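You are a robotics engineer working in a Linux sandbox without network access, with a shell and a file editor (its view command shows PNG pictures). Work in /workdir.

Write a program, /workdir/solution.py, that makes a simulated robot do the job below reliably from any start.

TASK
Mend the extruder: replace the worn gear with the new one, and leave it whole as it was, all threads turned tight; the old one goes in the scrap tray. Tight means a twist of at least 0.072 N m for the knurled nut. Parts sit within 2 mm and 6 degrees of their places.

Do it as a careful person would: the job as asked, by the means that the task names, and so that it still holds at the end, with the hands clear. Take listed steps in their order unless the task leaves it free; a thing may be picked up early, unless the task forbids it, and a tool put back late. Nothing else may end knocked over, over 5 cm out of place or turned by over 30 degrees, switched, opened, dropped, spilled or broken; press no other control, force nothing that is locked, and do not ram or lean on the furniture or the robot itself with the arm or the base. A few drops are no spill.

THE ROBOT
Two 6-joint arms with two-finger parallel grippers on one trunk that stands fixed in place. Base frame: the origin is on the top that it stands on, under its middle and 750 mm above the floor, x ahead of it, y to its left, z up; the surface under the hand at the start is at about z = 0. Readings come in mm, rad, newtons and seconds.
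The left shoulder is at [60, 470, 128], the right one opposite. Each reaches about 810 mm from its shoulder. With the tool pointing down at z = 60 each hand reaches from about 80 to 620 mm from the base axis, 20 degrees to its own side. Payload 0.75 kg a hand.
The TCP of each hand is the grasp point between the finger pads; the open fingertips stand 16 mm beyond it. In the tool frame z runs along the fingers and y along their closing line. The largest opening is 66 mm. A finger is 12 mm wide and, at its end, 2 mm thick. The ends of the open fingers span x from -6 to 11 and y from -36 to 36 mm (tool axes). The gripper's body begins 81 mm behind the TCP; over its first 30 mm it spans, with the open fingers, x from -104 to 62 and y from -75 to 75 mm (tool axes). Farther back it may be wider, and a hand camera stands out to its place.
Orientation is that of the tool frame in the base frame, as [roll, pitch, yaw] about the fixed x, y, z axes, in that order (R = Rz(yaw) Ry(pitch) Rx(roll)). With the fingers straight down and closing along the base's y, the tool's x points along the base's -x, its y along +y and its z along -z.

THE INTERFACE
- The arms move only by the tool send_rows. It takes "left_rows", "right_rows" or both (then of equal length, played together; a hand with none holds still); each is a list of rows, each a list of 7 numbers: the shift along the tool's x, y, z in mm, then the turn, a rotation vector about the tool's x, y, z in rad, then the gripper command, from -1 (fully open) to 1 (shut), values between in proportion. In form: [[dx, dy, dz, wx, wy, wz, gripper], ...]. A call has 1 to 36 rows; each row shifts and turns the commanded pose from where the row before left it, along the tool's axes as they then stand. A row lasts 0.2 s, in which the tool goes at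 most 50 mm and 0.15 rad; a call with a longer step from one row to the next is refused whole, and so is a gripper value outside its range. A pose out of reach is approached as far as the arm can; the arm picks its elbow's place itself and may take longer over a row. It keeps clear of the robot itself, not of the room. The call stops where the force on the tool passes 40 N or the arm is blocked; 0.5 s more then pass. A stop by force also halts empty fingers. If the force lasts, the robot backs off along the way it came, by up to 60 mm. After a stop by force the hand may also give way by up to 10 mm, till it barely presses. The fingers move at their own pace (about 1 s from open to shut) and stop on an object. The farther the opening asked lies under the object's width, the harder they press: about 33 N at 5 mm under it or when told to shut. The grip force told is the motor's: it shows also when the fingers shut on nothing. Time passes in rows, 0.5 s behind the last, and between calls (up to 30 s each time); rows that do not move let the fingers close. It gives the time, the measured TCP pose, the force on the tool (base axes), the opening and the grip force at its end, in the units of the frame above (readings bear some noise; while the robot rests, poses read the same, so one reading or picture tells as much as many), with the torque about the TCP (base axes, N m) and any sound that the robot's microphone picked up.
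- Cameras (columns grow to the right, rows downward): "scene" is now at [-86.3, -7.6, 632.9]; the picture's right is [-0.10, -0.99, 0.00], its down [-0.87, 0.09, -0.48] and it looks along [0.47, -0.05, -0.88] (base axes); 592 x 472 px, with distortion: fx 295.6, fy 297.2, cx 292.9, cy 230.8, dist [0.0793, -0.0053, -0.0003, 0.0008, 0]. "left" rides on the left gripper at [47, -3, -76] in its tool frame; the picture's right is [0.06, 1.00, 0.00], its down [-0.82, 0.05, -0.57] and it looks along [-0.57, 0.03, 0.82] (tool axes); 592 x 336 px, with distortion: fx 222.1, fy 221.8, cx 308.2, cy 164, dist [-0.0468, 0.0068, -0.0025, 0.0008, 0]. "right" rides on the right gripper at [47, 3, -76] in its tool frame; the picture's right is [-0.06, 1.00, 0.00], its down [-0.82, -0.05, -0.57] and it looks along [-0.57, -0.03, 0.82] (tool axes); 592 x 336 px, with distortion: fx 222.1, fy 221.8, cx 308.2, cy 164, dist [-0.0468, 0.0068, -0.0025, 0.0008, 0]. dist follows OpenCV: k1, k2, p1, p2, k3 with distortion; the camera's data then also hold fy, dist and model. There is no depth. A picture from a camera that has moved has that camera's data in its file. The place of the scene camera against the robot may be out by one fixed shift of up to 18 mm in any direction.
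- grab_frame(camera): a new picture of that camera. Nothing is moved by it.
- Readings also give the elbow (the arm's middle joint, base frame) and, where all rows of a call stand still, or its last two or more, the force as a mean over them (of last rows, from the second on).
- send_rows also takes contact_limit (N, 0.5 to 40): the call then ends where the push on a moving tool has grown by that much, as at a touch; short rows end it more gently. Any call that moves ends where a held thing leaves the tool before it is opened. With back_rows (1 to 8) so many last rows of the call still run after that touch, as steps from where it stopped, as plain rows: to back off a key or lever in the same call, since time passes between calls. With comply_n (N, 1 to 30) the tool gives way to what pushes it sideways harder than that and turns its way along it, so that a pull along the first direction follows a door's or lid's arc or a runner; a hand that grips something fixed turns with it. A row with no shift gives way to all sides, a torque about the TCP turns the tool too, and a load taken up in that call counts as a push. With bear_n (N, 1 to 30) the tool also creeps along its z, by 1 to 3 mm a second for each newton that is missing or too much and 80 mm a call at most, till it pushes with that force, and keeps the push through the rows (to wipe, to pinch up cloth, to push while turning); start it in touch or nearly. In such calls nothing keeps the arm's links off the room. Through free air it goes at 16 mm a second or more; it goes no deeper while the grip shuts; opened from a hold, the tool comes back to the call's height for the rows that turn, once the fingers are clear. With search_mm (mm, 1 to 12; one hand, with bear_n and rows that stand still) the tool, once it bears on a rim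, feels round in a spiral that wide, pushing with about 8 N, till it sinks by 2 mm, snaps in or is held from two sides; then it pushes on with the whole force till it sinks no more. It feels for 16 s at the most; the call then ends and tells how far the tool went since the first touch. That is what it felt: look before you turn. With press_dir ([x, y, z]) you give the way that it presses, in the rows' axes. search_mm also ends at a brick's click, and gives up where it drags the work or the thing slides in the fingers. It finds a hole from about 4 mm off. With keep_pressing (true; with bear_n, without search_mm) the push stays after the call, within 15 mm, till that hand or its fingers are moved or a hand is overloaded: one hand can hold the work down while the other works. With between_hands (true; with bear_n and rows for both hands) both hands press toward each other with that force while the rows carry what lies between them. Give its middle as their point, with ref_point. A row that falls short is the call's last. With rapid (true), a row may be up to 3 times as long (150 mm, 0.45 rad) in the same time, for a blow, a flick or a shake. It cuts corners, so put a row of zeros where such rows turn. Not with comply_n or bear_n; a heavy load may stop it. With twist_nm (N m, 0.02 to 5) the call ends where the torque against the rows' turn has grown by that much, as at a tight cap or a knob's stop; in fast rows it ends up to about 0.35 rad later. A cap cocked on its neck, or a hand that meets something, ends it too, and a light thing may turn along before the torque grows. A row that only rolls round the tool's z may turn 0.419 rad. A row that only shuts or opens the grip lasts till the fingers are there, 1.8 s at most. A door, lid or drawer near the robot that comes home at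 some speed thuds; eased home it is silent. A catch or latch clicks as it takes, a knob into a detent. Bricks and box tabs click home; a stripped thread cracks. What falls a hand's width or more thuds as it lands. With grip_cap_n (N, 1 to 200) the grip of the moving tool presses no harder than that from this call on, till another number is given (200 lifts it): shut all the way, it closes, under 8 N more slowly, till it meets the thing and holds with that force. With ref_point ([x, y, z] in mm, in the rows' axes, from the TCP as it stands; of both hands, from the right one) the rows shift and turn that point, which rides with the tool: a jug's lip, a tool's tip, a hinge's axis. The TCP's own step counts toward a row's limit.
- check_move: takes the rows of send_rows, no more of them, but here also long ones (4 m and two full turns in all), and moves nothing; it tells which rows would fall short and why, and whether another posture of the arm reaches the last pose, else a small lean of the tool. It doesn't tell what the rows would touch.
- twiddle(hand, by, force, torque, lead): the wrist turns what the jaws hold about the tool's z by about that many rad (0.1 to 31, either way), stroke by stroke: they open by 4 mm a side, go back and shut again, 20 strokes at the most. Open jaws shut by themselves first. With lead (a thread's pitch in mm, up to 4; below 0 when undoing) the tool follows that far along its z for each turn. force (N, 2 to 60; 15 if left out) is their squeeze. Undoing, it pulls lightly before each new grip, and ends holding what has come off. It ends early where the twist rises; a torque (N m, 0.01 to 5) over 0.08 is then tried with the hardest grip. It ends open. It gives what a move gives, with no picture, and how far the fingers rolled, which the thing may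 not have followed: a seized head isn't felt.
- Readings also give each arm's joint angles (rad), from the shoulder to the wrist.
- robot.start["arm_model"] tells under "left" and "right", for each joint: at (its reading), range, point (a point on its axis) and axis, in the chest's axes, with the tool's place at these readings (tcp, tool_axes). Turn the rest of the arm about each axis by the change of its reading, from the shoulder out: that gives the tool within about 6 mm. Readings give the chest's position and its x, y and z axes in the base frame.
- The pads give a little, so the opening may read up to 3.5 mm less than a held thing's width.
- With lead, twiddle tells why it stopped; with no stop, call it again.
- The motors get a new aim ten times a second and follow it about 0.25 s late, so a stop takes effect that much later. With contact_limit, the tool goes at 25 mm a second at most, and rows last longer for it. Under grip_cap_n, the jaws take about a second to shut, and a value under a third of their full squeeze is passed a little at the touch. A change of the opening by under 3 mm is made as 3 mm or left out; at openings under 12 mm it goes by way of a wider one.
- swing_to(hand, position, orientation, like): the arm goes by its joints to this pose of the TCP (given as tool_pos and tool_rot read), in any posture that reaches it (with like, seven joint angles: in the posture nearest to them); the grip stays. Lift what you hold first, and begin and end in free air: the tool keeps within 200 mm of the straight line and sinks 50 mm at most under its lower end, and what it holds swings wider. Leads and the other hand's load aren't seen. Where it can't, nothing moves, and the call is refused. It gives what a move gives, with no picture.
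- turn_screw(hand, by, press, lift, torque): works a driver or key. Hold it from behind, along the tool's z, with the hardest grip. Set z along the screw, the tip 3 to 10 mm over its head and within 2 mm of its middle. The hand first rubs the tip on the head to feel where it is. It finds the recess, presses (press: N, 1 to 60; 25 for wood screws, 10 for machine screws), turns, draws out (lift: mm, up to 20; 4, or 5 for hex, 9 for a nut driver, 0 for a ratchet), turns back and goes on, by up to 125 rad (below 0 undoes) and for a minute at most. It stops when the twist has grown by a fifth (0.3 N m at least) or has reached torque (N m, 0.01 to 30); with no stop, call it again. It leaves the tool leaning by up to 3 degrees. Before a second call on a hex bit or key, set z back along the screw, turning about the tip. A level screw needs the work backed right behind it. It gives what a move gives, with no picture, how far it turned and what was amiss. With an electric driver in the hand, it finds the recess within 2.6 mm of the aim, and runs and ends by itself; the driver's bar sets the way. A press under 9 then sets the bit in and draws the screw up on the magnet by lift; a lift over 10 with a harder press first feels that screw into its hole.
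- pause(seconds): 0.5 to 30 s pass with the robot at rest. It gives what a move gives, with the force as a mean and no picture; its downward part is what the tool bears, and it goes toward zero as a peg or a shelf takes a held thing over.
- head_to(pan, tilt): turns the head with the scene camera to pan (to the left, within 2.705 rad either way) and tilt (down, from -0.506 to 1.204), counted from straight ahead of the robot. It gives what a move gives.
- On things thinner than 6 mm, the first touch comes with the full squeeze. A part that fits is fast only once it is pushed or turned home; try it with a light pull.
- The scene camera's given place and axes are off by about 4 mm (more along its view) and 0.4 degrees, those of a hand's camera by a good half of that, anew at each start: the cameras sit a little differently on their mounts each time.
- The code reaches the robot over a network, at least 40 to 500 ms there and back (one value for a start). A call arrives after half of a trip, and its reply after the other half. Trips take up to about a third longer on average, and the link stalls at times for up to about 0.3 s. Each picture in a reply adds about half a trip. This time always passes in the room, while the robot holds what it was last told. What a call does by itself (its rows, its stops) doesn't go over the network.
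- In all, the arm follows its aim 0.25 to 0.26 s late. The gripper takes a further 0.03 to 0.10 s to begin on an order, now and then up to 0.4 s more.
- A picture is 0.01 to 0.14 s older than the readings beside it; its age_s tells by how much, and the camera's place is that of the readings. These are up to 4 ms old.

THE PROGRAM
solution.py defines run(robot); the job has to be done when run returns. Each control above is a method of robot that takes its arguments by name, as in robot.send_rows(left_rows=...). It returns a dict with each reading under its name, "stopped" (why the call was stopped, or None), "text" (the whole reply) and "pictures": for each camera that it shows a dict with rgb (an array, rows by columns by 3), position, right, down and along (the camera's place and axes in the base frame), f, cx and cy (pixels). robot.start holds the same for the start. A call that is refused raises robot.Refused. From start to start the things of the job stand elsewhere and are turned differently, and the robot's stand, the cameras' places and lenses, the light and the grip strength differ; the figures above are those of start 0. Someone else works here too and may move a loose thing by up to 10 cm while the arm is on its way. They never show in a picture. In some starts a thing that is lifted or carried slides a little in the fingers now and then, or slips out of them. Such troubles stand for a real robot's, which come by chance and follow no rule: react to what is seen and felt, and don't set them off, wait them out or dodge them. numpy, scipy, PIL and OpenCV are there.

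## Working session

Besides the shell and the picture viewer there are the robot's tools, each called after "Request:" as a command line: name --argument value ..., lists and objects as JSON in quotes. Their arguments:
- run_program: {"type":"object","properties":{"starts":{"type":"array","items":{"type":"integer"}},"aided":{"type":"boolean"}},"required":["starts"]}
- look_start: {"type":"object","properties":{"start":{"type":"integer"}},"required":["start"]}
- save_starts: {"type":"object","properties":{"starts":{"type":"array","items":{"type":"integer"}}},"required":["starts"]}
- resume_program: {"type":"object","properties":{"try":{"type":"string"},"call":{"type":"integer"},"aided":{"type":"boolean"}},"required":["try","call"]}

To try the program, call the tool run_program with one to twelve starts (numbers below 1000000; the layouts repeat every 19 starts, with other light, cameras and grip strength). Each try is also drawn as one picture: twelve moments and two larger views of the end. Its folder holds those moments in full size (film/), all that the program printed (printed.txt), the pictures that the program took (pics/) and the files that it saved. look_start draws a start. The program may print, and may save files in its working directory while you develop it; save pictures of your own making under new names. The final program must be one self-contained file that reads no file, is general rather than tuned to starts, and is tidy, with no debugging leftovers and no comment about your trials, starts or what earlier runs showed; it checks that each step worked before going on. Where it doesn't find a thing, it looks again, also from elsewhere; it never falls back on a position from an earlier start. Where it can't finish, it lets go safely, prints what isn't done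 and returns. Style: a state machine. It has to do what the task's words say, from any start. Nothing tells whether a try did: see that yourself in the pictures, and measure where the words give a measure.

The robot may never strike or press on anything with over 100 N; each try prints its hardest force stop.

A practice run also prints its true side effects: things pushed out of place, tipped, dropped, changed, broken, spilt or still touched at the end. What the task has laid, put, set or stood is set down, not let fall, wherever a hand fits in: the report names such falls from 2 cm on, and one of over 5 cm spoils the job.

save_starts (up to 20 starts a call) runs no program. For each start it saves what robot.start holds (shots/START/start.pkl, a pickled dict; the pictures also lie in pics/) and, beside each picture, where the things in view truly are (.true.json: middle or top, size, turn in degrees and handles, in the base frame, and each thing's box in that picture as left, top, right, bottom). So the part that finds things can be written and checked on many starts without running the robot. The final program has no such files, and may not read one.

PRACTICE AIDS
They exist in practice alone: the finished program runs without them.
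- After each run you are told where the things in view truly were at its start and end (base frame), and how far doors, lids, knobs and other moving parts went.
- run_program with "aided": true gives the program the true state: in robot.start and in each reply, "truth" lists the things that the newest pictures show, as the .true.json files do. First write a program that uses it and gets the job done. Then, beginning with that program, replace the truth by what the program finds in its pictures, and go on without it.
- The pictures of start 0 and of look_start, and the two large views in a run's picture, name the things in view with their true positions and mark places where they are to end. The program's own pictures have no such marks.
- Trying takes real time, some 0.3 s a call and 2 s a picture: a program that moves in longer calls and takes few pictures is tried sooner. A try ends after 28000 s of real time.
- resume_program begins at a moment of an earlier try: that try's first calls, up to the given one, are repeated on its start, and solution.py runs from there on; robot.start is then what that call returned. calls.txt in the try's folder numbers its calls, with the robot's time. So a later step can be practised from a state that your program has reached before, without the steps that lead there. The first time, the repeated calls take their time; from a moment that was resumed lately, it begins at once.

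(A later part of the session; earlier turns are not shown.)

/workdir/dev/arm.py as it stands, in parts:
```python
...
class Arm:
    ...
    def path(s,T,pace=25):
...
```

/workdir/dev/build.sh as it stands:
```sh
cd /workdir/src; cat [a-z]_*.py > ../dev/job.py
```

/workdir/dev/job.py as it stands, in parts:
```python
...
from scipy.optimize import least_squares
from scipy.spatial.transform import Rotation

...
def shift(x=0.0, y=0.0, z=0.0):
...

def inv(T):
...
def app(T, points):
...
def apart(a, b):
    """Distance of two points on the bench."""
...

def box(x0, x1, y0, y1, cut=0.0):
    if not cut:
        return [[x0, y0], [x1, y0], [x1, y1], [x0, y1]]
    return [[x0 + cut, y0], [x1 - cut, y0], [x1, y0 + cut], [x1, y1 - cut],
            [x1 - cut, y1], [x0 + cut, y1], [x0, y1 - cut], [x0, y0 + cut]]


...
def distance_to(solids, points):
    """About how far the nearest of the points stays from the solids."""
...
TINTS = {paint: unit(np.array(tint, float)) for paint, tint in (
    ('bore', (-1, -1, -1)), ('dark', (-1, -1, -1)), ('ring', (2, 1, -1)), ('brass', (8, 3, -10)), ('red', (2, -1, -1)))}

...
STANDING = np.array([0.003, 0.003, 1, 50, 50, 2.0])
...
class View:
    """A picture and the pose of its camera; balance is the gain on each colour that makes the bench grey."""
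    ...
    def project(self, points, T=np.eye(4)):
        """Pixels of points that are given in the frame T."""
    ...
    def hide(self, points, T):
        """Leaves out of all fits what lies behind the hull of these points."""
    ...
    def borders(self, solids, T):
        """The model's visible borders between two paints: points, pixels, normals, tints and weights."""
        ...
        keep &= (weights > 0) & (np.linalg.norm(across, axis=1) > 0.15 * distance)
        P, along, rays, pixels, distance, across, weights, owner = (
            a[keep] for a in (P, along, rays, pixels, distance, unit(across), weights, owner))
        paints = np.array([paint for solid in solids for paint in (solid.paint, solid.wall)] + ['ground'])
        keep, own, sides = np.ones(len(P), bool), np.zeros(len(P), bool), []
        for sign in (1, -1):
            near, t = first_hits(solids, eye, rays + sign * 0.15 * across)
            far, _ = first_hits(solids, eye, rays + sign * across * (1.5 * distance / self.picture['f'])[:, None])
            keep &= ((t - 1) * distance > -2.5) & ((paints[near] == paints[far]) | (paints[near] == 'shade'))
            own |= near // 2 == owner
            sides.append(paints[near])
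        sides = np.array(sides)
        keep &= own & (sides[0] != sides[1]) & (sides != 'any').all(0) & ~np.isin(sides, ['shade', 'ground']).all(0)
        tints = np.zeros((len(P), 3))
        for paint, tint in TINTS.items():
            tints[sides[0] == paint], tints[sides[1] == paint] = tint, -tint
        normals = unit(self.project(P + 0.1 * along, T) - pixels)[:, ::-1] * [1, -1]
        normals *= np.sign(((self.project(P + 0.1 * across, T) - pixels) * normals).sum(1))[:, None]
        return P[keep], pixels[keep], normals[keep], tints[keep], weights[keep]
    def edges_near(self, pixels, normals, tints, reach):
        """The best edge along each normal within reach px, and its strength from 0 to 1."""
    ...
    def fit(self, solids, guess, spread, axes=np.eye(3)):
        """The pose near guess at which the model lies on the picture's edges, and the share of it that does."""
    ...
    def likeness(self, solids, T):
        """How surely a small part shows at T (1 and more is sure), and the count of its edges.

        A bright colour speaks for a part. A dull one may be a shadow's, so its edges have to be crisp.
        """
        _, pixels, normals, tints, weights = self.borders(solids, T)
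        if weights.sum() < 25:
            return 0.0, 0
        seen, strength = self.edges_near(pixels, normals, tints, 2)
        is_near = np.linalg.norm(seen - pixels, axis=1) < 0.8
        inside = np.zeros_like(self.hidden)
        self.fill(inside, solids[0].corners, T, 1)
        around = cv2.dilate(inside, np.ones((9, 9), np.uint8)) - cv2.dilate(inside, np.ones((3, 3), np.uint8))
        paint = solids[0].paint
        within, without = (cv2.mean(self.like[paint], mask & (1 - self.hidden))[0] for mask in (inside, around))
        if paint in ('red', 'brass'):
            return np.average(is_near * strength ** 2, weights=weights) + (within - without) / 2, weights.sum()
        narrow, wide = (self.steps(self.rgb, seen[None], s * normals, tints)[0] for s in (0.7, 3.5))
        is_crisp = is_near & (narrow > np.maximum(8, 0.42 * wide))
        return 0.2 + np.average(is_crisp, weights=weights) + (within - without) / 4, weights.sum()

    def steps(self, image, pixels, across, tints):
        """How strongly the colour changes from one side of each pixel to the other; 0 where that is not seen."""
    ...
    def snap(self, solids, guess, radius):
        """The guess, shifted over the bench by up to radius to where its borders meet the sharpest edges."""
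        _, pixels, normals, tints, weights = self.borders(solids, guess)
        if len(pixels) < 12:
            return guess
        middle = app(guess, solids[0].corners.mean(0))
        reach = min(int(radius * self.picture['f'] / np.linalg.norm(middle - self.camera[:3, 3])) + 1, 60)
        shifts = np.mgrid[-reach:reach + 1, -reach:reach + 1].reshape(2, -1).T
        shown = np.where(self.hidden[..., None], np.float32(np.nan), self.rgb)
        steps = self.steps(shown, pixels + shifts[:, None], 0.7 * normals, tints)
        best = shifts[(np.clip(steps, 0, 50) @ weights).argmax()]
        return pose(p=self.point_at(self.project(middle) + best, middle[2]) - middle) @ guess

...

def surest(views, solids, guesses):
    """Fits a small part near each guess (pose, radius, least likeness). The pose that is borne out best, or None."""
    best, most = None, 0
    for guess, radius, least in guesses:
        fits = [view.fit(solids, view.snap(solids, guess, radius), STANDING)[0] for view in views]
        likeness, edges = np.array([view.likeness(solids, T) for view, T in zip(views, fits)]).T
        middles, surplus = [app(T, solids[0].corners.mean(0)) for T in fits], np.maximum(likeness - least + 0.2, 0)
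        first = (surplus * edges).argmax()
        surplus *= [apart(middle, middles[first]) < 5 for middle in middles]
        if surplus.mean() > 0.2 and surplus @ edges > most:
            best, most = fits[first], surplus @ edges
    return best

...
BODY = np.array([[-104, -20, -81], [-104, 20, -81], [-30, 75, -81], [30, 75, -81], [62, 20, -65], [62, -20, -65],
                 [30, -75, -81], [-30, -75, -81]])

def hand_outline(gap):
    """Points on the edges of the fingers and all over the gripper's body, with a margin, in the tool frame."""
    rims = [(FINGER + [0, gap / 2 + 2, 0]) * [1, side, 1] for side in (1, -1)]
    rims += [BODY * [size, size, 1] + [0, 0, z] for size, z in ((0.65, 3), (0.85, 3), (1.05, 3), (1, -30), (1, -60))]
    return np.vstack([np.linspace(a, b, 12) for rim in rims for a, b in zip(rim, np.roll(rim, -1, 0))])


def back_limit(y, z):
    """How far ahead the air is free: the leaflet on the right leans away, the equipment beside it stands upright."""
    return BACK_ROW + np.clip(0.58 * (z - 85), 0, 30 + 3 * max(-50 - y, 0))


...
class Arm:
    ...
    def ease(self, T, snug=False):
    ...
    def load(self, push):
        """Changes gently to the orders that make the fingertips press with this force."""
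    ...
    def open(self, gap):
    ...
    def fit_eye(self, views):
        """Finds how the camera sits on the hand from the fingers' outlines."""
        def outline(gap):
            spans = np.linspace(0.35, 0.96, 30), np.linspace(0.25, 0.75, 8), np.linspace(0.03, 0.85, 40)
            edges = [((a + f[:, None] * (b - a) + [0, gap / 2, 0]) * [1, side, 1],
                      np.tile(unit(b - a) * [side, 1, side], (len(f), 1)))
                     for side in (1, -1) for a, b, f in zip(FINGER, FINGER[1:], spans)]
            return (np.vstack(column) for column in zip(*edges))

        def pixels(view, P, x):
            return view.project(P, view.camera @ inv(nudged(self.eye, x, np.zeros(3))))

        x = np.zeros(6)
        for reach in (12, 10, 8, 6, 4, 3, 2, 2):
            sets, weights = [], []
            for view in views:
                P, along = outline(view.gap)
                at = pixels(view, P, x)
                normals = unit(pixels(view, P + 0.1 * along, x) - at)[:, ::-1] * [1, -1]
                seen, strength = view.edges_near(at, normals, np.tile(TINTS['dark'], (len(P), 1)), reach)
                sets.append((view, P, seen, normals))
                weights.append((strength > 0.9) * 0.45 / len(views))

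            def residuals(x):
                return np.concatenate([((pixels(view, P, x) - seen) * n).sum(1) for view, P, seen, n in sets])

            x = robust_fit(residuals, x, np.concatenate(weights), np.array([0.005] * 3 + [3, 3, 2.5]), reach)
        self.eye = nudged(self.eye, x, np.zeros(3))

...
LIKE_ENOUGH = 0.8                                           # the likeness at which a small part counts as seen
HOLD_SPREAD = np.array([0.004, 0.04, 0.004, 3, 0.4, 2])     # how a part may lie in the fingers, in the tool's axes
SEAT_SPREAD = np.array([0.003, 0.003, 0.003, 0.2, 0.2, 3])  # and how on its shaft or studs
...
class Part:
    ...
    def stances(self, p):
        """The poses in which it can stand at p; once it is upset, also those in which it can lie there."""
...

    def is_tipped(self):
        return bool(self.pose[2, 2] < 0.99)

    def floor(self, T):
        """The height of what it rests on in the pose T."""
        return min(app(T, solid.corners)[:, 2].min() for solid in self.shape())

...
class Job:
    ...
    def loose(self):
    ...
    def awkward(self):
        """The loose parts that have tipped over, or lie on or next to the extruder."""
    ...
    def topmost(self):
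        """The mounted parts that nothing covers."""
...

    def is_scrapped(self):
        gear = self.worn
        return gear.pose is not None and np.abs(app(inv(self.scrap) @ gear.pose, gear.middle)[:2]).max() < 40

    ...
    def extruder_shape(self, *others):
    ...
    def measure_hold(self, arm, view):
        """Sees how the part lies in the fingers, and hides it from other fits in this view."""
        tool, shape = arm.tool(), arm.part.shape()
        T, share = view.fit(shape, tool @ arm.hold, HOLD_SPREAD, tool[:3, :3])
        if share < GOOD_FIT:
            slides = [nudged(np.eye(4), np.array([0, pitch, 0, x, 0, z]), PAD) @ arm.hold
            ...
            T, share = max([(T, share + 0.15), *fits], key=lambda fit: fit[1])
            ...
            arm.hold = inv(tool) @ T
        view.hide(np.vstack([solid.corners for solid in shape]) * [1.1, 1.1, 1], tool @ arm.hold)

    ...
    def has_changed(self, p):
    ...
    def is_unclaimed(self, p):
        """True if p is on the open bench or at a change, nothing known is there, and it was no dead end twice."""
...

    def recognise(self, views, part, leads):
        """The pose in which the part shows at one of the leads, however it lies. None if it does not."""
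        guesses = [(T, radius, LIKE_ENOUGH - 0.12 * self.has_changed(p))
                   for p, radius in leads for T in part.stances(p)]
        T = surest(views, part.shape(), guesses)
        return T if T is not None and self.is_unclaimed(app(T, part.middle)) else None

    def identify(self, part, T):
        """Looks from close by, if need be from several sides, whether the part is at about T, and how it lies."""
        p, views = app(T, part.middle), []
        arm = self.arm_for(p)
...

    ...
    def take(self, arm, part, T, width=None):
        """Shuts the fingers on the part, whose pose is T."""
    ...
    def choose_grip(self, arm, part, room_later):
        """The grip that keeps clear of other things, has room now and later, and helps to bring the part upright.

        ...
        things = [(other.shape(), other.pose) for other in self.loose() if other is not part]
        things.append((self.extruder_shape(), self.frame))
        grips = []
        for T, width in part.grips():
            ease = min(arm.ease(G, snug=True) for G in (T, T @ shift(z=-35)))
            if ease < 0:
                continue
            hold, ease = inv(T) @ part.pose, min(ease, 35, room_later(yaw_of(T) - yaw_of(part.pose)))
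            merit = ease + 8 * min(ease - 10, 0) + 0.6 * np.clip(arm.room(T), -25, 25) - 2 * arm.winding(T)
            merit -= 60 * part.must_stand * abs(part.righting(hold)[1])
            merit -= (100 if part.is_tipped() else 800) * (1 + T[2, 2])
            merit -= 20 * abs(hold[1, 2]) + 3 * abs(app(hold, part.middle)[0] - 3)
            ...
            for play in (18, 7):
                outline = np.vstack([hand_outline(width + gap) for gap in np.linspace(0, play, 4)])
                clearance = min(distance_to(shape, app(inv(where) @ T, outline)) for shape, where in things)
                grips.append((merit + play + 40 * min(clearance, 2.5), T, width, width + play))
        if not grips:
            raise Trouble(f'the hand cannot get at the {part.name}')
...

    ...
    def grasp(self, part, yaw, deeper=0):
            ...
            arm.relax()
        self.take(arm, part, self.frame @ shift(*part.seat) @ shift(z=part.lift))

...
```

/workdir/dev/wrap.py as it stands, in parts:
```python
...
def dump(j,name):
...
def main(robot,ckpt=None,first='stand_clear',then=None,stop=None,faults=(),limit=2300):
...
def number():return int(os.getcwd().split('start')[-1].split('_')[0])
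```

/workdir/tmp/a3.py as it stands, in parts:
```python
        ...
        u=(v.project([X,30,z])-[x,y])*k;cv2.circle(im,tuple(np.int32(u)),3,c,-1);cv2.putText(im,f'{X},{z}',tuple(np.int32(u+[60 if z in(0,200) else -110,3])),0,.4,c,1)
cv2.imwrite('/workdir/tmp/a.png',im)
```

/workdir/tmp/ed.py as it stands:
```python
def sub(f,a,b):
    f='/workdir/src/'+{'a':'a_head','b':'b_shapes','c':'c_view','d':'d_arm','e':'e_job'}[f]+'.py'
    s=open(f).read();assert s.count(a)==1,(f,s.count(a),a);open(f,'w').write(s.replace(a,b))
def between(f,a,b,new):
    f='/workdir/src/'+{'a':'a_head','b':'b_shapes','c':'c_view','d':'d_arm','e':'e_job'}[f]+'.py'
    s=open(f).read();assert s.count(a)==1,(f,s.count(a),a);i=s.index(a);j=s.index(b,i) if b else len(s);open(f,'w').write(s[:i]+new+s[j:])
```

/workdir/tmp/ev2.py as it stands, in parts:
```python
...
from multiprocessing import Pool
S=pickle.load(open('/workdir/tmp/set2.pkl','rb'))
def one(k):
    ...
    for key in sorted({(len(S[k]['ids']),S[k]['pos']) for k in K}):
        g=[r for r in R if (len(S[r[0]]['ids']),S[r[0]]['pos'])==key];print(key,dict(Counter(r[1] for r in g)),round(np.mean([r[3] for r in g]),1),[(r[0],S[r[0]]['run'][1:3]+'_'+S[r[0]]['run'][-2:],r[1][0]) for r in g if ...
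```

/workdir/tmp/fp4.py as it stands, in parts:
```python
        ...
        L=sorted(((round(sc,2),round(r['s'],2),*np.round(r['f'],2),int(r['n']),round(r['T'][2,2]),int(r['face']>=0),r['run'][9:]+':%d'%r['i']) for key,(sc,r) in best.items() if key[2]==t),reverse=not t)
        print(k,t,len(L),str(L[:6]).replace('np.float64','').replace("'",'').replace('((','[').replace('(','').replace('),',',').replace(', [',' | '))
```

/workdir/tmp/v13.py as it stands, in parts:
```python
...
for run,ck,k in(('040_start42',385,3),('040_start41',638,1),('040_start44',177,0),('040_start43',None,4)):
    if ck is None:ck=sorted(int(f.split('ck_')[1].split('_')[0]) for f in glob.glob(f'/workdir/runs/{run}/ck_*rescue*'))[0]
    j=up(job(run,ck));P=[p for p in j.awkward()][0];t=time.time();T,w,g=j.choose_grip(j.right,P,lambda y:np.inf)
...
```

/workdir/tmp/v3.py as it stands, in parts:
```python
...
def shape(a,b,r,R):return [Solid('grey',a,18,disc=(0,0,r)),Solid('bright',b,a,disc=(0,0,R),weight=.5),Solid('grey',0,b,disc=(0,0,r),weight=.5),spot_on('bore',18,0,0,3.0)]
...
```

```bash
cd /workdir/tmp; python - <<'EOF'
import pickle,numpy as np
S=pickle.load(open('set2.pkl','rb'));R={r[0]:r for r in pickle.load(open('res2.pkl','rb'))}
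for k in (6,143,149,151,153,155,282,382,5,148,150,152,154,281,381):
    s=S[k];s['pos']=True;s['p']=s['lead'].copy();s['tilt']=np.degrees(np.arccos(np.clip(R[k][2][2,2],-1,1)))
pickle.dump(S,open('set2.pkl','wb'))
EOF
cat > e44.py <<'EOF'
from ed import *
sub('c',"('dark', (-1, -1, -1))","('dark', (-2, -1, 0))")
sub('d',"np.tile(TINTS['dark'], (len(P), 1))","np.tile(TINTS['bore'], (len(P), 1))")
sub('c',"""            keep &= ((t - 1) * distance > -2.5) & ((paints[near] == paints[far]) | (paints[near] == 'shade'))
            own |= near // 2 == owner
""","""            is_own = near // 2 == owner
            keep &= ((t - 1) * distance > -2.5 - 3 * is_own) & ((paints[near] == paints[far]) | (paints[near] == 'shade'))
            own |= is_own
""")
between('c','def surest(',None,'''def surest(views, solids, guesses, is_possible=lambda middle: True):
    """Fits a small part near each guess (pose, radius, least likeness). The pose that is borne out best, or None."""
    best, most = None, 0
    for guess, radius, least in guesses:
        fits = [view.fit(solids, view.snap(solids, guess, radius), STANDING)[0] for view in views]
        likeness, edges = np.array([view.likeness(solids, T) for view, T in zip(views, fits)]).T
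        middles, surplus = [app(T, solids[0].corners.mean(0)) for T in fits], np.maximum(likeness - least + 0.2, 0)
        first = (surplus * edges).argmax()
        surplus *= [apart(middle, middles[first]) < 5 for middle in middles]
        if surplus.mean() > 0.2 and surplus @ edges > most and is_possible(middles[first]):
            best, most = fits[first], surplus @ edges
    return best
''')
between('e','    def recognise(','    def identify(','''    def recognise(self, views, part, leads):
        """The pose in which the part shows at one of the leads, however it lies. None if it does not."""
        for other in self.loose() + [other for other in self.topmost() if other.is_round]:
            for view in views:
                view.hide(other.corners() * [1.1, 1.1, 1], self.pose_of(other))
        guesses = [(T, radius, LIKE_ENOUGH - LENIENT[0] * self.has_changed(p) - LENIENT[1] * (len(views) > 1))
                   for p, radius in leads for T in part.stances(p)]
        return surest(views, part.shape(), guesses, self.is_unclaimed)

''')
sub('e',"HOLD_SPREAD = np","LENIENT = [0.12, 0.0]\nHOLD_SPREAD = np")
sub('e','''    def is_tipped(self):''','''    def corners(self):
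        return np.vstack([solid.corners for solid in self.shape()])

    def is_tipped(self):''')
sub('e',"return min(app(T, solid.corners)[:, 2].min() for solid in self.shape())","return app(T, self.corners())[:, 2].min()")
sub('e',"view.hide(np.vstack([solid.corners for solid in shape]) * [1.1, 1.1, 1], tool @ arm.hold)","view.hide(arm.part.corners() * [1.1, 1.1, 1], tool @ arm.hold)")
sub('e','''    def is_scrapped(self):''','''    def pose_of(self, part):
        return self.frame @ shift(*part.seat) @ shift(z=part.lift) if part.mounted else part.pose

    def is_scrapped(self):''')
sub('e',"self.take(arm, part, self.frame @ shift(*part.seat) @ shift(z=part.lift))","self.take(arm, part, self.pose_of(part))")
EOF
python e44.py; cd ..; sh dev/build.sh; cd tmp; python smoke.py; python ev2.py; python ev2.py 'J.LENIENT[1]=0.1' | grep '^(3'
```

```text
undefined set()
attrs set()
unused {'moment', 'run', '__init__'}
long lines [369]
(1, False) {'ok': 57, 'false': 6} 0.1 [(45, '41_52', 'f'), (102, '41_54', 'f'), (107, '41_54', 'f'), (291, '42_57', 'f'), (293, '42_57', 'f'), (356, '42_63', 'f')]
(1, True) {'none': 23, 'ok': 84, 'stance': 1, 'false': 1} 1.6 [(5, '41_50', 'n'), (17, '41_51', 'n'), (18, '41_51', 'n'), (22, '41_51', 'n'), (24, '41_51', 'n'), (28, '41_51', 'n'), (29, '41_51', 'n'), (30, '41_51', 'n'), (34, '41_51', 'n'), (42, '41_52', 'n'), (58, '41_52', 'n'), (64, '41_52', 'n'), (75, '41_53', 'n'), (78, '41_53', 's'), (80, '41_53', 'n'), (203, '41_60', 'n'), (204, '41_60', 'n'), (208, '41_60', 'n'), (253, '42_53', 'n'), (328, '42_62', 'n'), (329, '42_62', 'n'), (354, '42_63', 'n'), (359, '42_63', 'n'), (360, '42_63', 'f'), (368, '42_63', 'n')]
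(3, False) {'ok': 47, 'false': 1} 1.0 [(361, '42_63', 'f')]
(3, True) {'ok': 65, 'none': 10} 1.1 [(19, '41_51', 'n'), (77, '41_53', 'n'), (79, '41_53', 'n'), (265, '42_53', 'n'), (352, '42_63', 'n'), (355, '42_63', 'n'), (358, '42_63', 'n'), (366, '42_63', 'n'), (371, '42_63', 'n'), (375, '42_63', 'n')]
(3, False) {'ok': 47, 'false': 1} 1.0 [(361, '42_63', 'f')]
(3, True) {'ok': 71, 'none': 4} 1.1 [(19, '41_51', 'n'), (265, '42_53', 'n'), (358, '42_63', 'n'), (371, '42_63', 'n')]
```

```bash
cd /workdir/tmp; python ev2.py 'J.LENIENT[1]=0.16' | grep '^(3'; cat > ev4.py <<'EOF'
from v4 import *
S=pickle.load(open('/workdir/tmp/set2.pkl','rb'));T=[]
for k in map(int,sys.argv[1:]):
    s=S[k]
    for e in s['E'][:1]:
        v=View(e['picture'],e['camera'],e['balance']);p=s['p'] if s['p'] is not None else s['lead'];x,y=v.project(p).astype(int)
        im=np.pad(np.uint8(np.clip(v.rgb,0,255)),((50,50),(50,50),(0,0)))[y:y+100,x:x+100];im=cv2.resize(im,(250,250),interpolation=cv2.INTER_CUBIC);cv2.putText(im,str(k),(3,14),0,.5,(255,255,0));T.append(im)
while len(T)%5:T.append(T[0]*0)
cv2.imwrite('/workdir/tmp/a.png',np.vstack([np.hstack(T[i:i+5]) for i in range(0,len(T),5)])[...,::-1])
EOF
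python ev4.py 17 18 22 24 28 42 58 64 75 80 203 204 253 328 329 354 359 368 5 19
```

```text
(3, False) {'ok': 46, 'false': 2} 1.0 [(240, '42_52', 'f'), (361, '42_63', 'f')]
(3, True) {'ok': 71, 'none': 3, 'stance': 1} 1.1 [(19, '41_51', 'n'), (153, '41_57', 's'), (358, '42_63', 'n'), (371, '42_63', 'n')]
```

View /workdir/tmp/a.png

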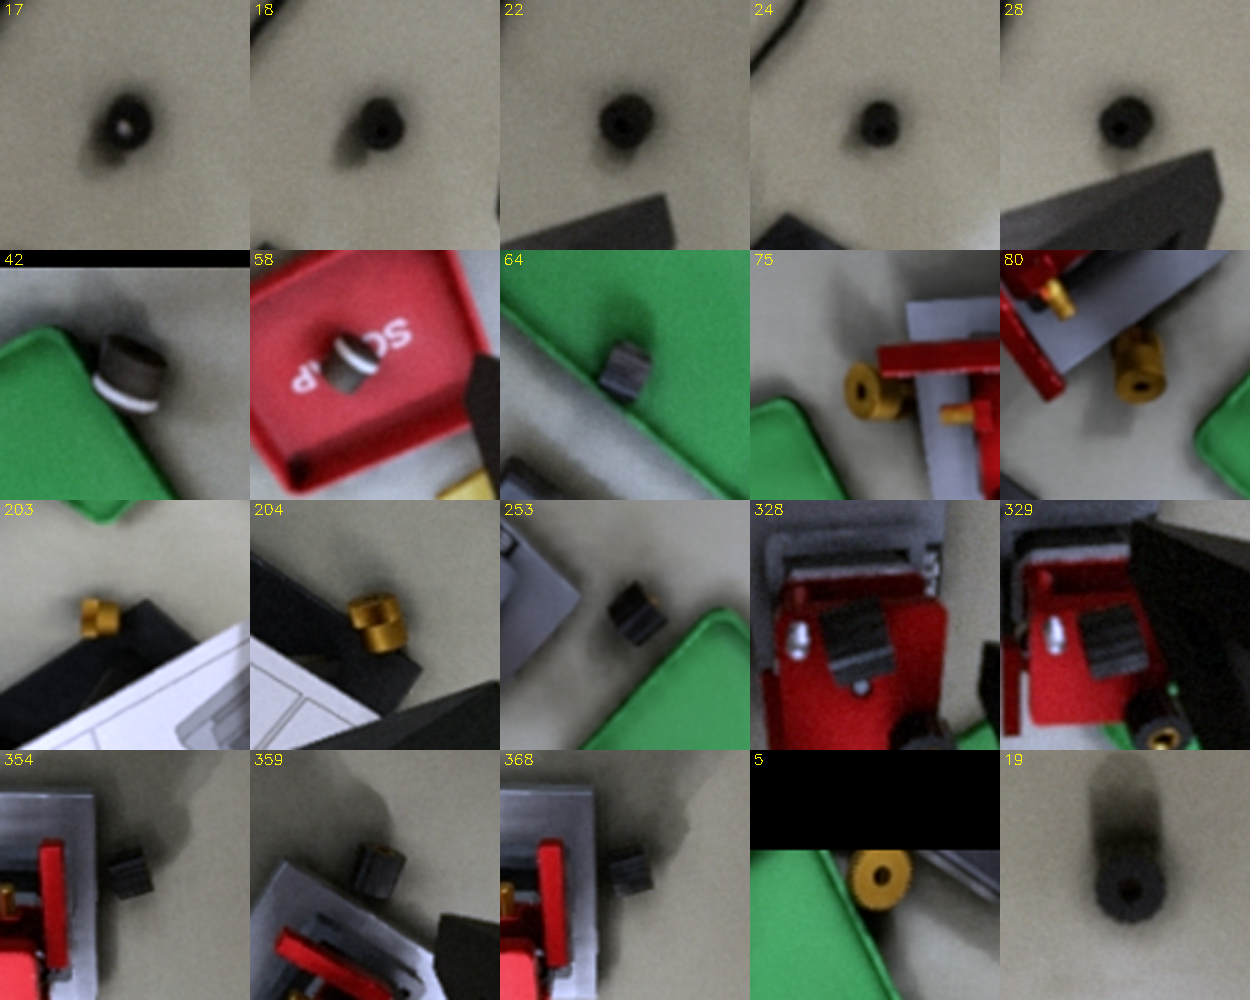

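```bash
cd /workdir/tmp; cat > ev5.py <<'EOF'
from v4 import *
S=pickle.load(open('/workdir/tmp/set2.pkl','rb'))
for k in map(int,sys.argv[1:]):
    s=S[k];j=pickle.load(open(s['ck'],'rb'));part=j.parts[s['part']];j.changes=[];j.dead_ends=[]
    for e in s['E']:
        v=View(e['picture'],e['camera'],e['balance']);v.hidden=e['hidden'];out=[]
        for T in part.stances(s['p']-[0,0,part.middle[2] if s['tilt']%180<10 else 9]):
            T=v.fit(part.shape(),v.snap(part.shape(),T,10),STANDING)[0];out.append((v.likeness(part.shape(),T),T))
        (l,n),T=max(out,key=lambda o:o[0][0]);_,px,no,ti,w=v.borders(part.shape(),T);seen,st=v.edges_near(px,no,ti,2)
        a,b=(v.steps(v.rgb,seen[None],q*no,ti)[0] for q in(.7,3.5))
        print(k,round(l,2),n,T[:3,2],app(T,part.middle),'near',np.mean(np.linalg.norm(seen-px,axis=1)<.8).round(2),'ratio',np.percentile(a/b,[25,50,75]),'narrow',np.percentile(a,[25,50,75]),j.is_unclaimed(app(T,part.middle)))
EOF
python ev5.py 17 18 22 24 28 19 42 58 64 253 328 329 354 359 368 358 371 265
```

```text
17 0.56 86.0 [0. 0. 1.] [ 251.81 -300.32    7.05] near 0.84 ratio [0.23 0.37 0.48] narrow [ 2.48 21.99 32.99] True
18 0.63 49.0 [-0.  0. -1.] [ 252.34 -300.11    6.93] near 0.88 ratio [0.34 0.39 0.42] narrow [19.59 44.28 49.56] True
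22 0.57 51.0 [ 0. -0. -1.] [ 251.83 -301.14    6.82] near 0.98 ratio [0.35 0.38 0.41] narrow [31.87 37.42 42.68] True
24 0.53 49.0 [0.77 0.64 0.  ] [ 252.7  -299.62    6.27] near 0.69 ratio [0.36 0.38 0.4 ] narrow [36.26 46.07 52.89] True
28 0.59 50.0 [ 0. -0. -1.] [ 252.04 -300.98    6.52] near 1.0 ratio [0.36 0.38 0.4 ] narrow [40.24 45.44 50.19] True
19 0.47 50.0 [ 0.  0. -1.] [ 253.46 -300.58    7.17] near 0.8 ratio [0.31 0.38 0.42] narrow [20.05 35.52 44.31] True
19 0.62 50.0 [-0. -0. -1.] [ 253.35 -300.44    7.06] near 0.82 ratio [0.32 0.38 0.43] narrow [14.03 23.92 36.57] True
19 0.52 48.0 [-0. -0. -1.] [ 253.25 -300.49    7.03] near 0.92 ratio [0.32 0.4  0.42] narrow [14.79 34.19 46.47] True
42 0.71 92.0 [ 0.61 -0.79  0.  ] [223.59 -96.62   8.71] near 0.84 ratio [0.21 0.47 0.68] narrow [ 14.99  34.27 114.59] True
58 0.8 83.5 [ 0.28 -0.96 -0.  ] [189.59 201.71  11.35] near 0.81 ratio [0.36 0.55 0.73] narrow [ 39.66  85.32 130.  ] True
64 0.74 51.0 [0.93 0.38 0.  ] [236.54 -26.1   12.87] near 0.73 ratio [0.04 0.39 0.81] narrow [ 7.35 10.76 21.17] True
253 0.77 47.0 [ 0.99 -0.17  0.  ] [ 189.42 -120.89    8.28] near 0.83 ratio [0.35 0.44 0.52] narrow [21.03 28.02 36.5 ] True
328 0.61 44.0 [-0.87  0.49 -0.  ] [ 202.64 -220.46   91.04] near 0.68 ratio [0.36 0.46 0.59] narrow [12.95 21.26 31.96] True
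329 0.87 28.0 [-0.85  0.52 -0.  ] [ 205.52 -213.67   90.73] near 0.86 ratio [0.37 0.42 0.48] narrow [18.77 29.26 42.29] True
354 0.77 47.0 [ 0.87 -0.49 -0.  ] [ 139.83 -186.32    9.2 ] near 0.83 ratio [0.36 0.53 0.61] narrow [ 6.57 18.45 48.48] True
359 0.78 51.0 [-0.85  0.53 -0.  ] [ 140.51 -187.05    8.87] near 0.86 ratio [0.36 0.5  0.69] narrow [ 5.47 14.7  36.94] True
368 0.74 49.0 [-0.74 -0.67  0.  ] [ 136.71 -182.72    9.24] near 0.78 ratio [0.29 0.43 0.56] narrow [ 8.17 13.42 47.2 ] True
358 0.89 46.0 [0.56 0.83 0.  ] [ 139.91 -188.67    7.  ] near 0.85 ratio [-1.62  0.39  0.54] narrow [12.51 44.97 61.71] True
358 0.69 48.0 [-0.6  0.8  0. ] [ 135.37 -182.58    8.69] near 0.83 ratio [0.3  0.48 0.54] narrow [ 4.07 14.89 35.41] True
358 0.68 47.0 [-0.67 -0.74 -0.  ] [ 141.2  -186.91    9.85] near 0.79 ratio [0.36 0.49 1.03] narrow [ 7.6  16.81 28.32] True
371 0.87 46.0 [ 0.55  0.83 -0.  ] [ 140.02 -188.63    7.02] near 0.8 ratio [-0.94  0.46  0.51] narrow [10.68 43.07 61.11] True
371 0.8 33.0 [-0.85  0.52  0.  ] [ 140.51 -186.97    9.4 ] near 0.91 ratio [0.56 0.7  0.93] narrow [ 0.81 16.28 21.8 ] True
371 0.61 61.0 [ 0.88 -0.48  0.  ] [ 140.24 -186.92   10.25] near 0.8 ratio [0.43 0.49 0.62] narrow [ 5.85 11.87 22.32] True
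265 0.82 51.0 [ 0.75 -0.66  0.  ] [51.02 72.14  7.89] near 0.96 ratio [0.38 0.43 0.48] narrow [33.6  36.34 42.6 ] True
265 0.95 97.0 [ 0.75 -0.66  0.  ] [45.61 72.05  6.39] near 0.96 ratio [0.05 0.43 0.56] narrow [12.56 22.59 42.29] True
265 0.58 44.0 [ 0.79 -0.62  0.  ] [48.9  71.65  8.8 ] near 0.89 ratio [0.35 0.38 0.43] narrow [26.2 32.  37.3] True
```

```bash
cd /workdir/tmp; cat > e45.py <<'EOF'
from ed import *
sub('c',"is_crisp = is_near & (narrow > np.maximum(8, 0.42 * wide))","is_crisp = is_near & (narrow > np.clip(LENIENT[2] * wide, LENIENT[4], LENIENT[3]))")
sub('e',"LENIENT = [0.12, 0.0]","LENIENT = [0.12, 0.1, 0.42, 28, 8, 0.0, 50]")
sub('e',"- LENIENT[1] * (len(views) > 1))","- LENIENT[1] * (len(views) > 1) - LENIENT[5] * (len(views) == 1 and part.is_upset))")
sub('c',"np.clip(steps, 0, 50)","np.clip(steps, 0, LENIENT[6])")
sub('c',"""            keep &= ((t - 1) * distance > -2.5 - 3 * is_own) & ((paints[near] == paints[far]) | (paints[near] == 'shade'))
""","""            keep &= (t - 1) * distance > -2.5 - 3 * is_own
            keep &= (paints[near] == paints[far]) | (paints[near] == 'shade')
""")
EOF
python e45.py; cd ..; sh dev/build.sh; cd tmp; sed -i "s/\[(r\[0\],S\[r\[0\]\]\['run'\]\[1:3\]+'_'+S\[r\[0\]\]\['run'\]\[-2:\],r\[1\]\[0\]) for r in g if r\[1\]!='ok'\]/' '.join(str(r[0])+r[1][0] for r in g if r[1]!='ok')/" ev2.py; python ev2.py; python ev2.py 'J.LENIENT[5]=0.06' | grep '^(1'; python ev2.py 'J.LENIENT[5]=0.06;J.LENIENT[6]=25'
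```

```text
(1, False) {'ok': 56, 'false': 7} 0.1 21f 45f 102f 107f 291f 293f 356f
(1, True) {'none': 10, 'ok': 94, 'stance': 2, 'false': 3} 1.6 5n 17s 64n 75n 78s 80n 203n 204n 208n 328n 329f 343f 359n 360f 368n
(3, False) {'ok': 47, 'false': 1} 1.0 361f
(3, True) {'ok': 73, 'none': 2} 1.1 358n 371n
(1, False) {'ok': 56, 'false': 7} 0.1 21f 45f 102f 107f 291f 293f 356f
(1, True) {'none': 5, 'ok': 98, 'stance': 2, 'false': 4} 1.6 5n 17s 75n 78s 203n 204n 208n 329f 340f 343f 360f
(1, False) {'ok': 56, 'false': 7} 0.1 21f 45f 102f 107f 291f 293f 356f
(1, True) {'none': 6, 'ok': 99, 'stance': 2, 'false': 2} 1.7 5n 17s 64n 75n 78s 203n 204n 208n 343f 360f
(3, False) {'ok': 47, 'false': 1} 1.1 361f
(3, True) {'ok': 73, 'none': 2} 1.2 358n 371n
```

```bash
cd /workdir/tmp; cat > e46.py <<'EOF'
from ed import *
sub('c',"np.clip(LENIENT[2] * wide, LENIENT[4], LENIENT[3])","np.clip(0.42 * wide, 8, 28)")
sub('c',"np.clip(steps, 0, LENIENT[6])","np.clip(steps, 0, 25)")
sub('e',"LENIENT = [0.12, 0.1, 0.42, 28, 8, 0.0, 50]\n","")
between('e',"        guesses = [(T, radius, LIKE_ENOUGH - LENIENT","        return surest(views, part.shape(), guesses, self","""        least = LIKE_ENOUGH - 0.08 * (part.is_upset or len(views) > 1)
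        guesses = [(T, radius, least - 0.08 * self.has_changed(p)) for p, radius in leads for T in part.stances(p)]
""")
EOF
python e46.py; cd ..; sh dev/build.sh; cd tmp; python smoke.py; python ev2.py; cat evset.py; cat r1.py | head -30
```

```text
undefined set()
attrs set()
unused {'__init__', 'run', 'moment'}
long lines []
(1, False) {'ok': 56, 'false': 7} 0.1 21f 45f 102f 107f 291f 293f 356f
(1, True) {'none': 4, 'ok': 101, 'stance': 2, 'false': 2} 2.0 5n 17s 75s 203n 204n 208n 343f 360f
(3, False) {'ok': 47, 'false': 1} 1.3 361f
(3, True) {'ok': 71, 'none': 4} 1.5 358n 366n 371n 375n
from v4 import *
import time
from multiprocessing import Pool
S=pickle.load(open('/workdir/tmp/set.pkl','rb'))
def one(k):
    s=S[k];rng=np.random.default_rng(k);j=pickle.load(open(s['ck'],'rb'));e=s['e']
    v=View(e['picture'],e['camera'],e['balance']);v.hidden=e['hidden']
    for p in j.parts:
        if not p.mounted:p.pose=None
    j.failed_grips=j.dead_ends=[];j.table=0
    part=j.parts[s['part']];part.mounted=False;part.is_upset=True
    if s['part']==0 and 0:j.nuts[1].mounted=False
    part.shape={0:nut_shape,2:cover_shape,3:worn_gear_shape,4:new_gear_shape}[s['part']]
    p=s['p'];t=time.time();out=[];floor=p[2]-(9 if s['tilt']>45 else part.middle[2]);T=None
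    for radius in (70,4):
        leads=j.leads(v,part,p+np.r_[rng.uniform(-30,30,2),0]) if radius==70 else [(np.r_[p[:2]+rng.uniform(-3,3,2),floor],10)]
        T=j.recognise([v],part,leads)
        if T is None:out.append(('none',0,0));continue
        d=apart(app(T,part.middle),p);tilt=round(np.degrees(np.arccos(np.clip(T[2,2],-1,1)))/90)
        ok=d<14 and tilt%2==round(s['tilt']/90)%2
        out.append((('ok' if tilt==round(s['tilt']/90) or s['part']>2 else 'flip') if ok else 'other' if d>20 else 'bad',round(v.likeness(part.shape(),T)[0],2),round(d)))
        if radius==70:p=app(T,part.middle) if ok else p
    return k,out,time.time()-t,T
if __name__=='__main__':
    R=Pool(2).map(one,range(len(S)));pickle.dump([r[:3] for r in R],open('/workdir/tmp/res.pkl','wb'));pickle.dump([r[3] for r in R],open('/workdir/tmp/resT.pkl','wb'))
    for key in sorted({(s['part'],round(s['tilt']/90)) for s in S}):
        g=[r for r in R if (S[r[0]]['part'],round(S[r[0]]['tilt']/90))==key]
        print(key,dict(Counter(r[1][0][0] for r in g)),dict(Counter(r[1][1][0] for r in g)),np.percentile([r[1][1][1] for r in g if r[1][1][0]=='ok'] or [0],[0,10,50]),round(np.mean([r[2] for r in g]),1))
from v4 import *
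def show(run,ids,p,floor,radius,yaw):
    part=Part('n',nut_shape,18,21,[0,0,0],0,[]);part.is_upset=True;sh=nut_shape();ims=[]
    V=[view(run,i) for i in ids]
    for k,T in enumerate(part.stances(np.r_[p,floor])):
        out=[]
        for v in V:
            F=v.fit(sh,v.snap(sh,T,radius),STANDING)[0];l,n=v.likeness(sh,F);out.append(f'{l:.2f}/{n:.0f} {np.int32(app(F,part.middle))} {np.degrees(np.arctan2(F[1,2],F[0,2])):.0f}')
            if k==yaw:ims.append(draw(v,sh,F,60,4))
        print(k,' | '.join(out))
    return ims
if __name__=='__main__':
    ims=show('042_start63',(42,43,44),[140,-187],0.6,10,4)
    ims+=show('042_start62',(30,35),[215,-201],82.2,28,4)
    sheet(ims,5)
```

```bash
cd /workdir/tmp; cat > e47.py <<'EOF'
from ed import *
sub('e',"least = LIKE_ENOUGH - 0.08 * (part","least = LIKE_ENOUGH - 0.1 * (part")
sub('a',"from scipy.spatial.transform import Rotation","from scipy.spatial import ConvexHull\nfrom scipy.spatial.transform import Rotation")
sub('b','''def box(x0''','''class Hull:
    """The convex body round some corners."""

    def __init__(self, corners):
        self.corners, self.planes = corners, ConvexHull(corners).equations


def box(x0''')
between('d','def hand_outline(gap)','def back_limit','''def hand_hulls(narrow, wide):
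    """The space that the hand takes as it comes with a wide gap and shuts to a narrow one, in the tool frame."""
    sections = (16, (-1.5, 9), 2.5), (-55, (-28, 21), 35), (-150, (-28, 21), 35)
    finger = np.array([[x, y, z] for z, ends, thickness in sections for x in ends
                       for y in (narrow / 2, wide / 2 + thickness)])
    return [Hull(finger), Hull(finger * [1, -1, 1]), Hull(np.vstack([BODY, BODY - [0, 0, 100]]))]


''')
sub('e','''        things.append((self.extruder_shape(), self.frame))
        grips = []
''','''        things.append((self.extruder_shape(), self.frame))
        edges = np.vstack([app(T, solid.edges(np.array([99, 0, 0]))[0]) for shape, T in things for solid in shape])

        def clearance(T, hulls):
            corners = app(T, np.vstack([hull.corners for hull in hulls]))
            return min(distance_to(hulls, app(inv(T), edges)),
                       *(distance_to(shape, app(inv(where), corners)) for shape, where in things))

        grips = []
''')
between('e',"                outline = np.vstack([hand_outline","        if not grips:","""                free = clearance(shift(z=3) @ T, hand_hulls(width, width + play))
                grips.append((merit + play + 40 * min(free, 2.5), T, width, width + play))
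""")
EOF
python e47.py; cd ..; sh dev/build.sh; cd tmp; python smoke.py; sed -i 's/j.failed_grips=j.dead_ends=\[\];j.table=0/j.failed_grips=j.dead_ends=j.changes=[]/' evset.py
cat > g2.py <<'EOF'
from v4 import *
import time
for run in sorted(glob.glob('/workdir/runs/04[12]_*')):
    seen=set()
    for f in sorted(glob.glob(run+'/ck_*rescue*'),key=lambda f:int(f.split('ck_')[1].split('_')[0])):
        j=pickle.load(open(f,'rb'));part=j.awkward()[0];m=app(part.pose,part.middle);loc=app(inv(j.frame),m)
        key=tuple(np.int32(m//15))
        if np.hypot(*loc[:2])>85 or key in seen:continue
        seen.add(key);j.failed_grips=[]
        for a in j.arms:a.shoulder=a.chain.points[1]
        t=time.time()
        try:T,w,g=j.choose_grip(j.right,part,lambda y:np.inf)
        except Trouble as e:print(f[14:],e);continue
        sh=j.extruder_shape();E=np.vstack([s.edges(np.array([99,0,0]))[0] for s in sh]);H=hand_hulls(w,g);G=inv(j.frame)@shift(z=3)@T
        print(f[14:-11],part.name,np.int32(loc),(inv(j.frame)@part.pose)[:3,2].round(1),'z',G[:3,2].round(1),'y',G[:3,1].round(1),round(w),round(g),'clear',[round(distance_to([h],app(inv(G),E)),1) for h in H],round(distance_to(sh,app(G,np.vstack([h.corners for h in H]))),1),'ease',round(j.right.ease(T,True)),round(time.time()-t,1))
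EOF
python g2.py | sed 's/np.float64//g'
```

```text
undefined set()
attrs set()
unused {'run', 'moment', '__init__'}
long lines []
041_start53/ck_624 new gear [-61  11   8] [0. 0. 1.] z [ 0.2  0.5 -0.9] y [ 0.9 -0.4  0. ] 18 25 clear [(-0.9), (16.2), (10.0)] -0.5 ease 24 0.1
041_start53/ck_641 new gear [-61   9   8] [-0.  0.  1.] z [ 0.1  0.5 -0.9] y [ 1.  -0.3  0. ] 18 25 clear [(-1.3), (17.6), (7.2)] -0.6 ease 33 0.1
041_start55/ck_364 cover [-69 -24  10] [-0. -0.  1.] z [ 0.3  0.4 -0.9] y [ 0.9 -0.5  0. ] 42 60 clear [(2.9), (28.3), (33.7)] 4.1 ease 68 0.1
041_start56/ck_207 knurled nut [ 52 -55   7] [ 0. -0.  1.] z [ 0.  0. -1.] y [-0.5 -0.9  0. ] 18 36 clear [(18.9), (12.6), (4.9)] 10.9 ease 106 0.3
041_start56/ck_624 cover [14 56 10] [0. 0. 1.] z [ 0.  0. -1.] y [ 1.  -0.1  0. ] 42 60 clear [(10.7), (6.1), (10.0)] 12.7 ease 84 0.1
041_start57/ck_411 worn gear [-34 -48   7] [-0.6  0.8  0. ] z [-0.3  0.4 -0.9] y [0.8 0.6 0. ] 18 25 clear [(-1.3), (8.9), (14.6)] -2.0 ease 86 0.1
042_start53/ck_257 knurled nut [-63 -44   7] [-0. -1.  0.] z [ 0.   0.5 -0.9] y [ 1. -0.  0.] 18 25 clear [(2.9), (26.9), (16.9)] 3.1 ease 64 0.1
042_start57/ck_669 knurled nut [-26 -70   7] [-0.  0. -1.] z [ 0.2  0.5 -0.9] y [ 0.9 -0.4  0. ] 18 36 clear [(21.8), (15.1), (30.2)] 20.4 ease 73 0.4
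042_start58/ck_477 new gear [-54  17   7] [ 0.3 -1.  -0. ] z [ 0.  0. -1.] y [1.  0.3 0. ] 18 25 clear [(-15.5), (11.9), (2.5)] -1.7 ease 10 0.0
042_start58/ck_513 new gear [-55  16   9] [ 0.4 -0.9 -0. ] z [ 0.  0. -1.] y [0.9 0.4 0. ] 18 25 clear [(-14.9), (11.1), (4.4)] -3.7 ease 11 0.0
```

```bash
cd /workdir; cp -r src tmp/src_v7; cat > solution.py <<'EOF'
import sys,os;sys.path.insert(0,'/workdir/dev')
import wrap as W
D,F='drop','fool'
FAULTS={}
def run(robot): W.main(robot,faults=FAULTS.get(W.number(),()))
EOF
cd tmp; time python evset.py
```

```text
(0, 0) {'ok': 36, 'bad': 3, 'other': 1} {'ok': 38, 'none': 1, 'flip': 1} [0.98 1.2  1.31] 1.9
(0, 1) {'ok': 29, 'other': 1} {'ok': 30} [0.71 0.87 1.02] 2.3
(2, 0) {'ok': 39, 'none': 1} {'ok': 39, 'none': 1} [1.   1.07 1.14] 3.8
(3, 0) {'ok': 34, 'none': 1} {'ok': 35} [0.98 1.19 1.33] 3.6
(3, 1) {'ok': 18, 'other': 19, 'bad': 1, 'none': 2} {'ok': 38, 'none': 2} [0.77 0.81 0.97] 3.5
(4, 0) {'ok': 39, 'bad': 1} {'ok': 39, 'bad': 1} [0.89 1.   1.22] 2.2
(4, 1) {'ok': 37, 'other': 1, 'bad': 2} {'ok': 36, 'bad': 3, 'none': 1} [0.79 0.91 1.05] 2.6
real	6m23.020s
user	12m20.148s
sys	0m9.015s
```

```bash
cd /workdir/tmp; python - <<'EOF'
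from v4 import *
S=pickle.load(open('set.pkl','rb'));R=pickle.load(open('res.pkl','rb'));TT=pickle.load(open('resT.pkl','rb'))
print([(k,S[k]['ck'].split('/')[-2][1:],o[0][1:],np.int32(S[k]['p']).tolist()) for k,o,t in R if S[k]['part']==3 and o[0][0]=='other'][:20:3])
k=[k for k,o,t in R if S[k]['part']==3 and o[0][0]=='other'][0];print([(t['name'],t.get('centre')) for t in S[k]['e'].get('truth') or [] if 'gear' in t['name']])
EOF
```

```text
[(111, '40_start42', (np.float64(0.89), 46), [33, -225, 63]), (114, '40_start42', (np.float64(0.95), 143), [33, -225, 63]), (119, '40_start42', (np.float64(1.05), 137), [33, -225, 63]), (122, '40_start42', (np.float64(0.8), 36), [33, -225, 63]), (129, '40_start42', (np.float64(0.71), 24), [33, -225, 63]), (136, '40_start42', (np.float64(0.93), 58), [33, -225, 63]), (148, '40_start42', (np.float64(1.17), 137), [33, -225, 63])]
[]
```

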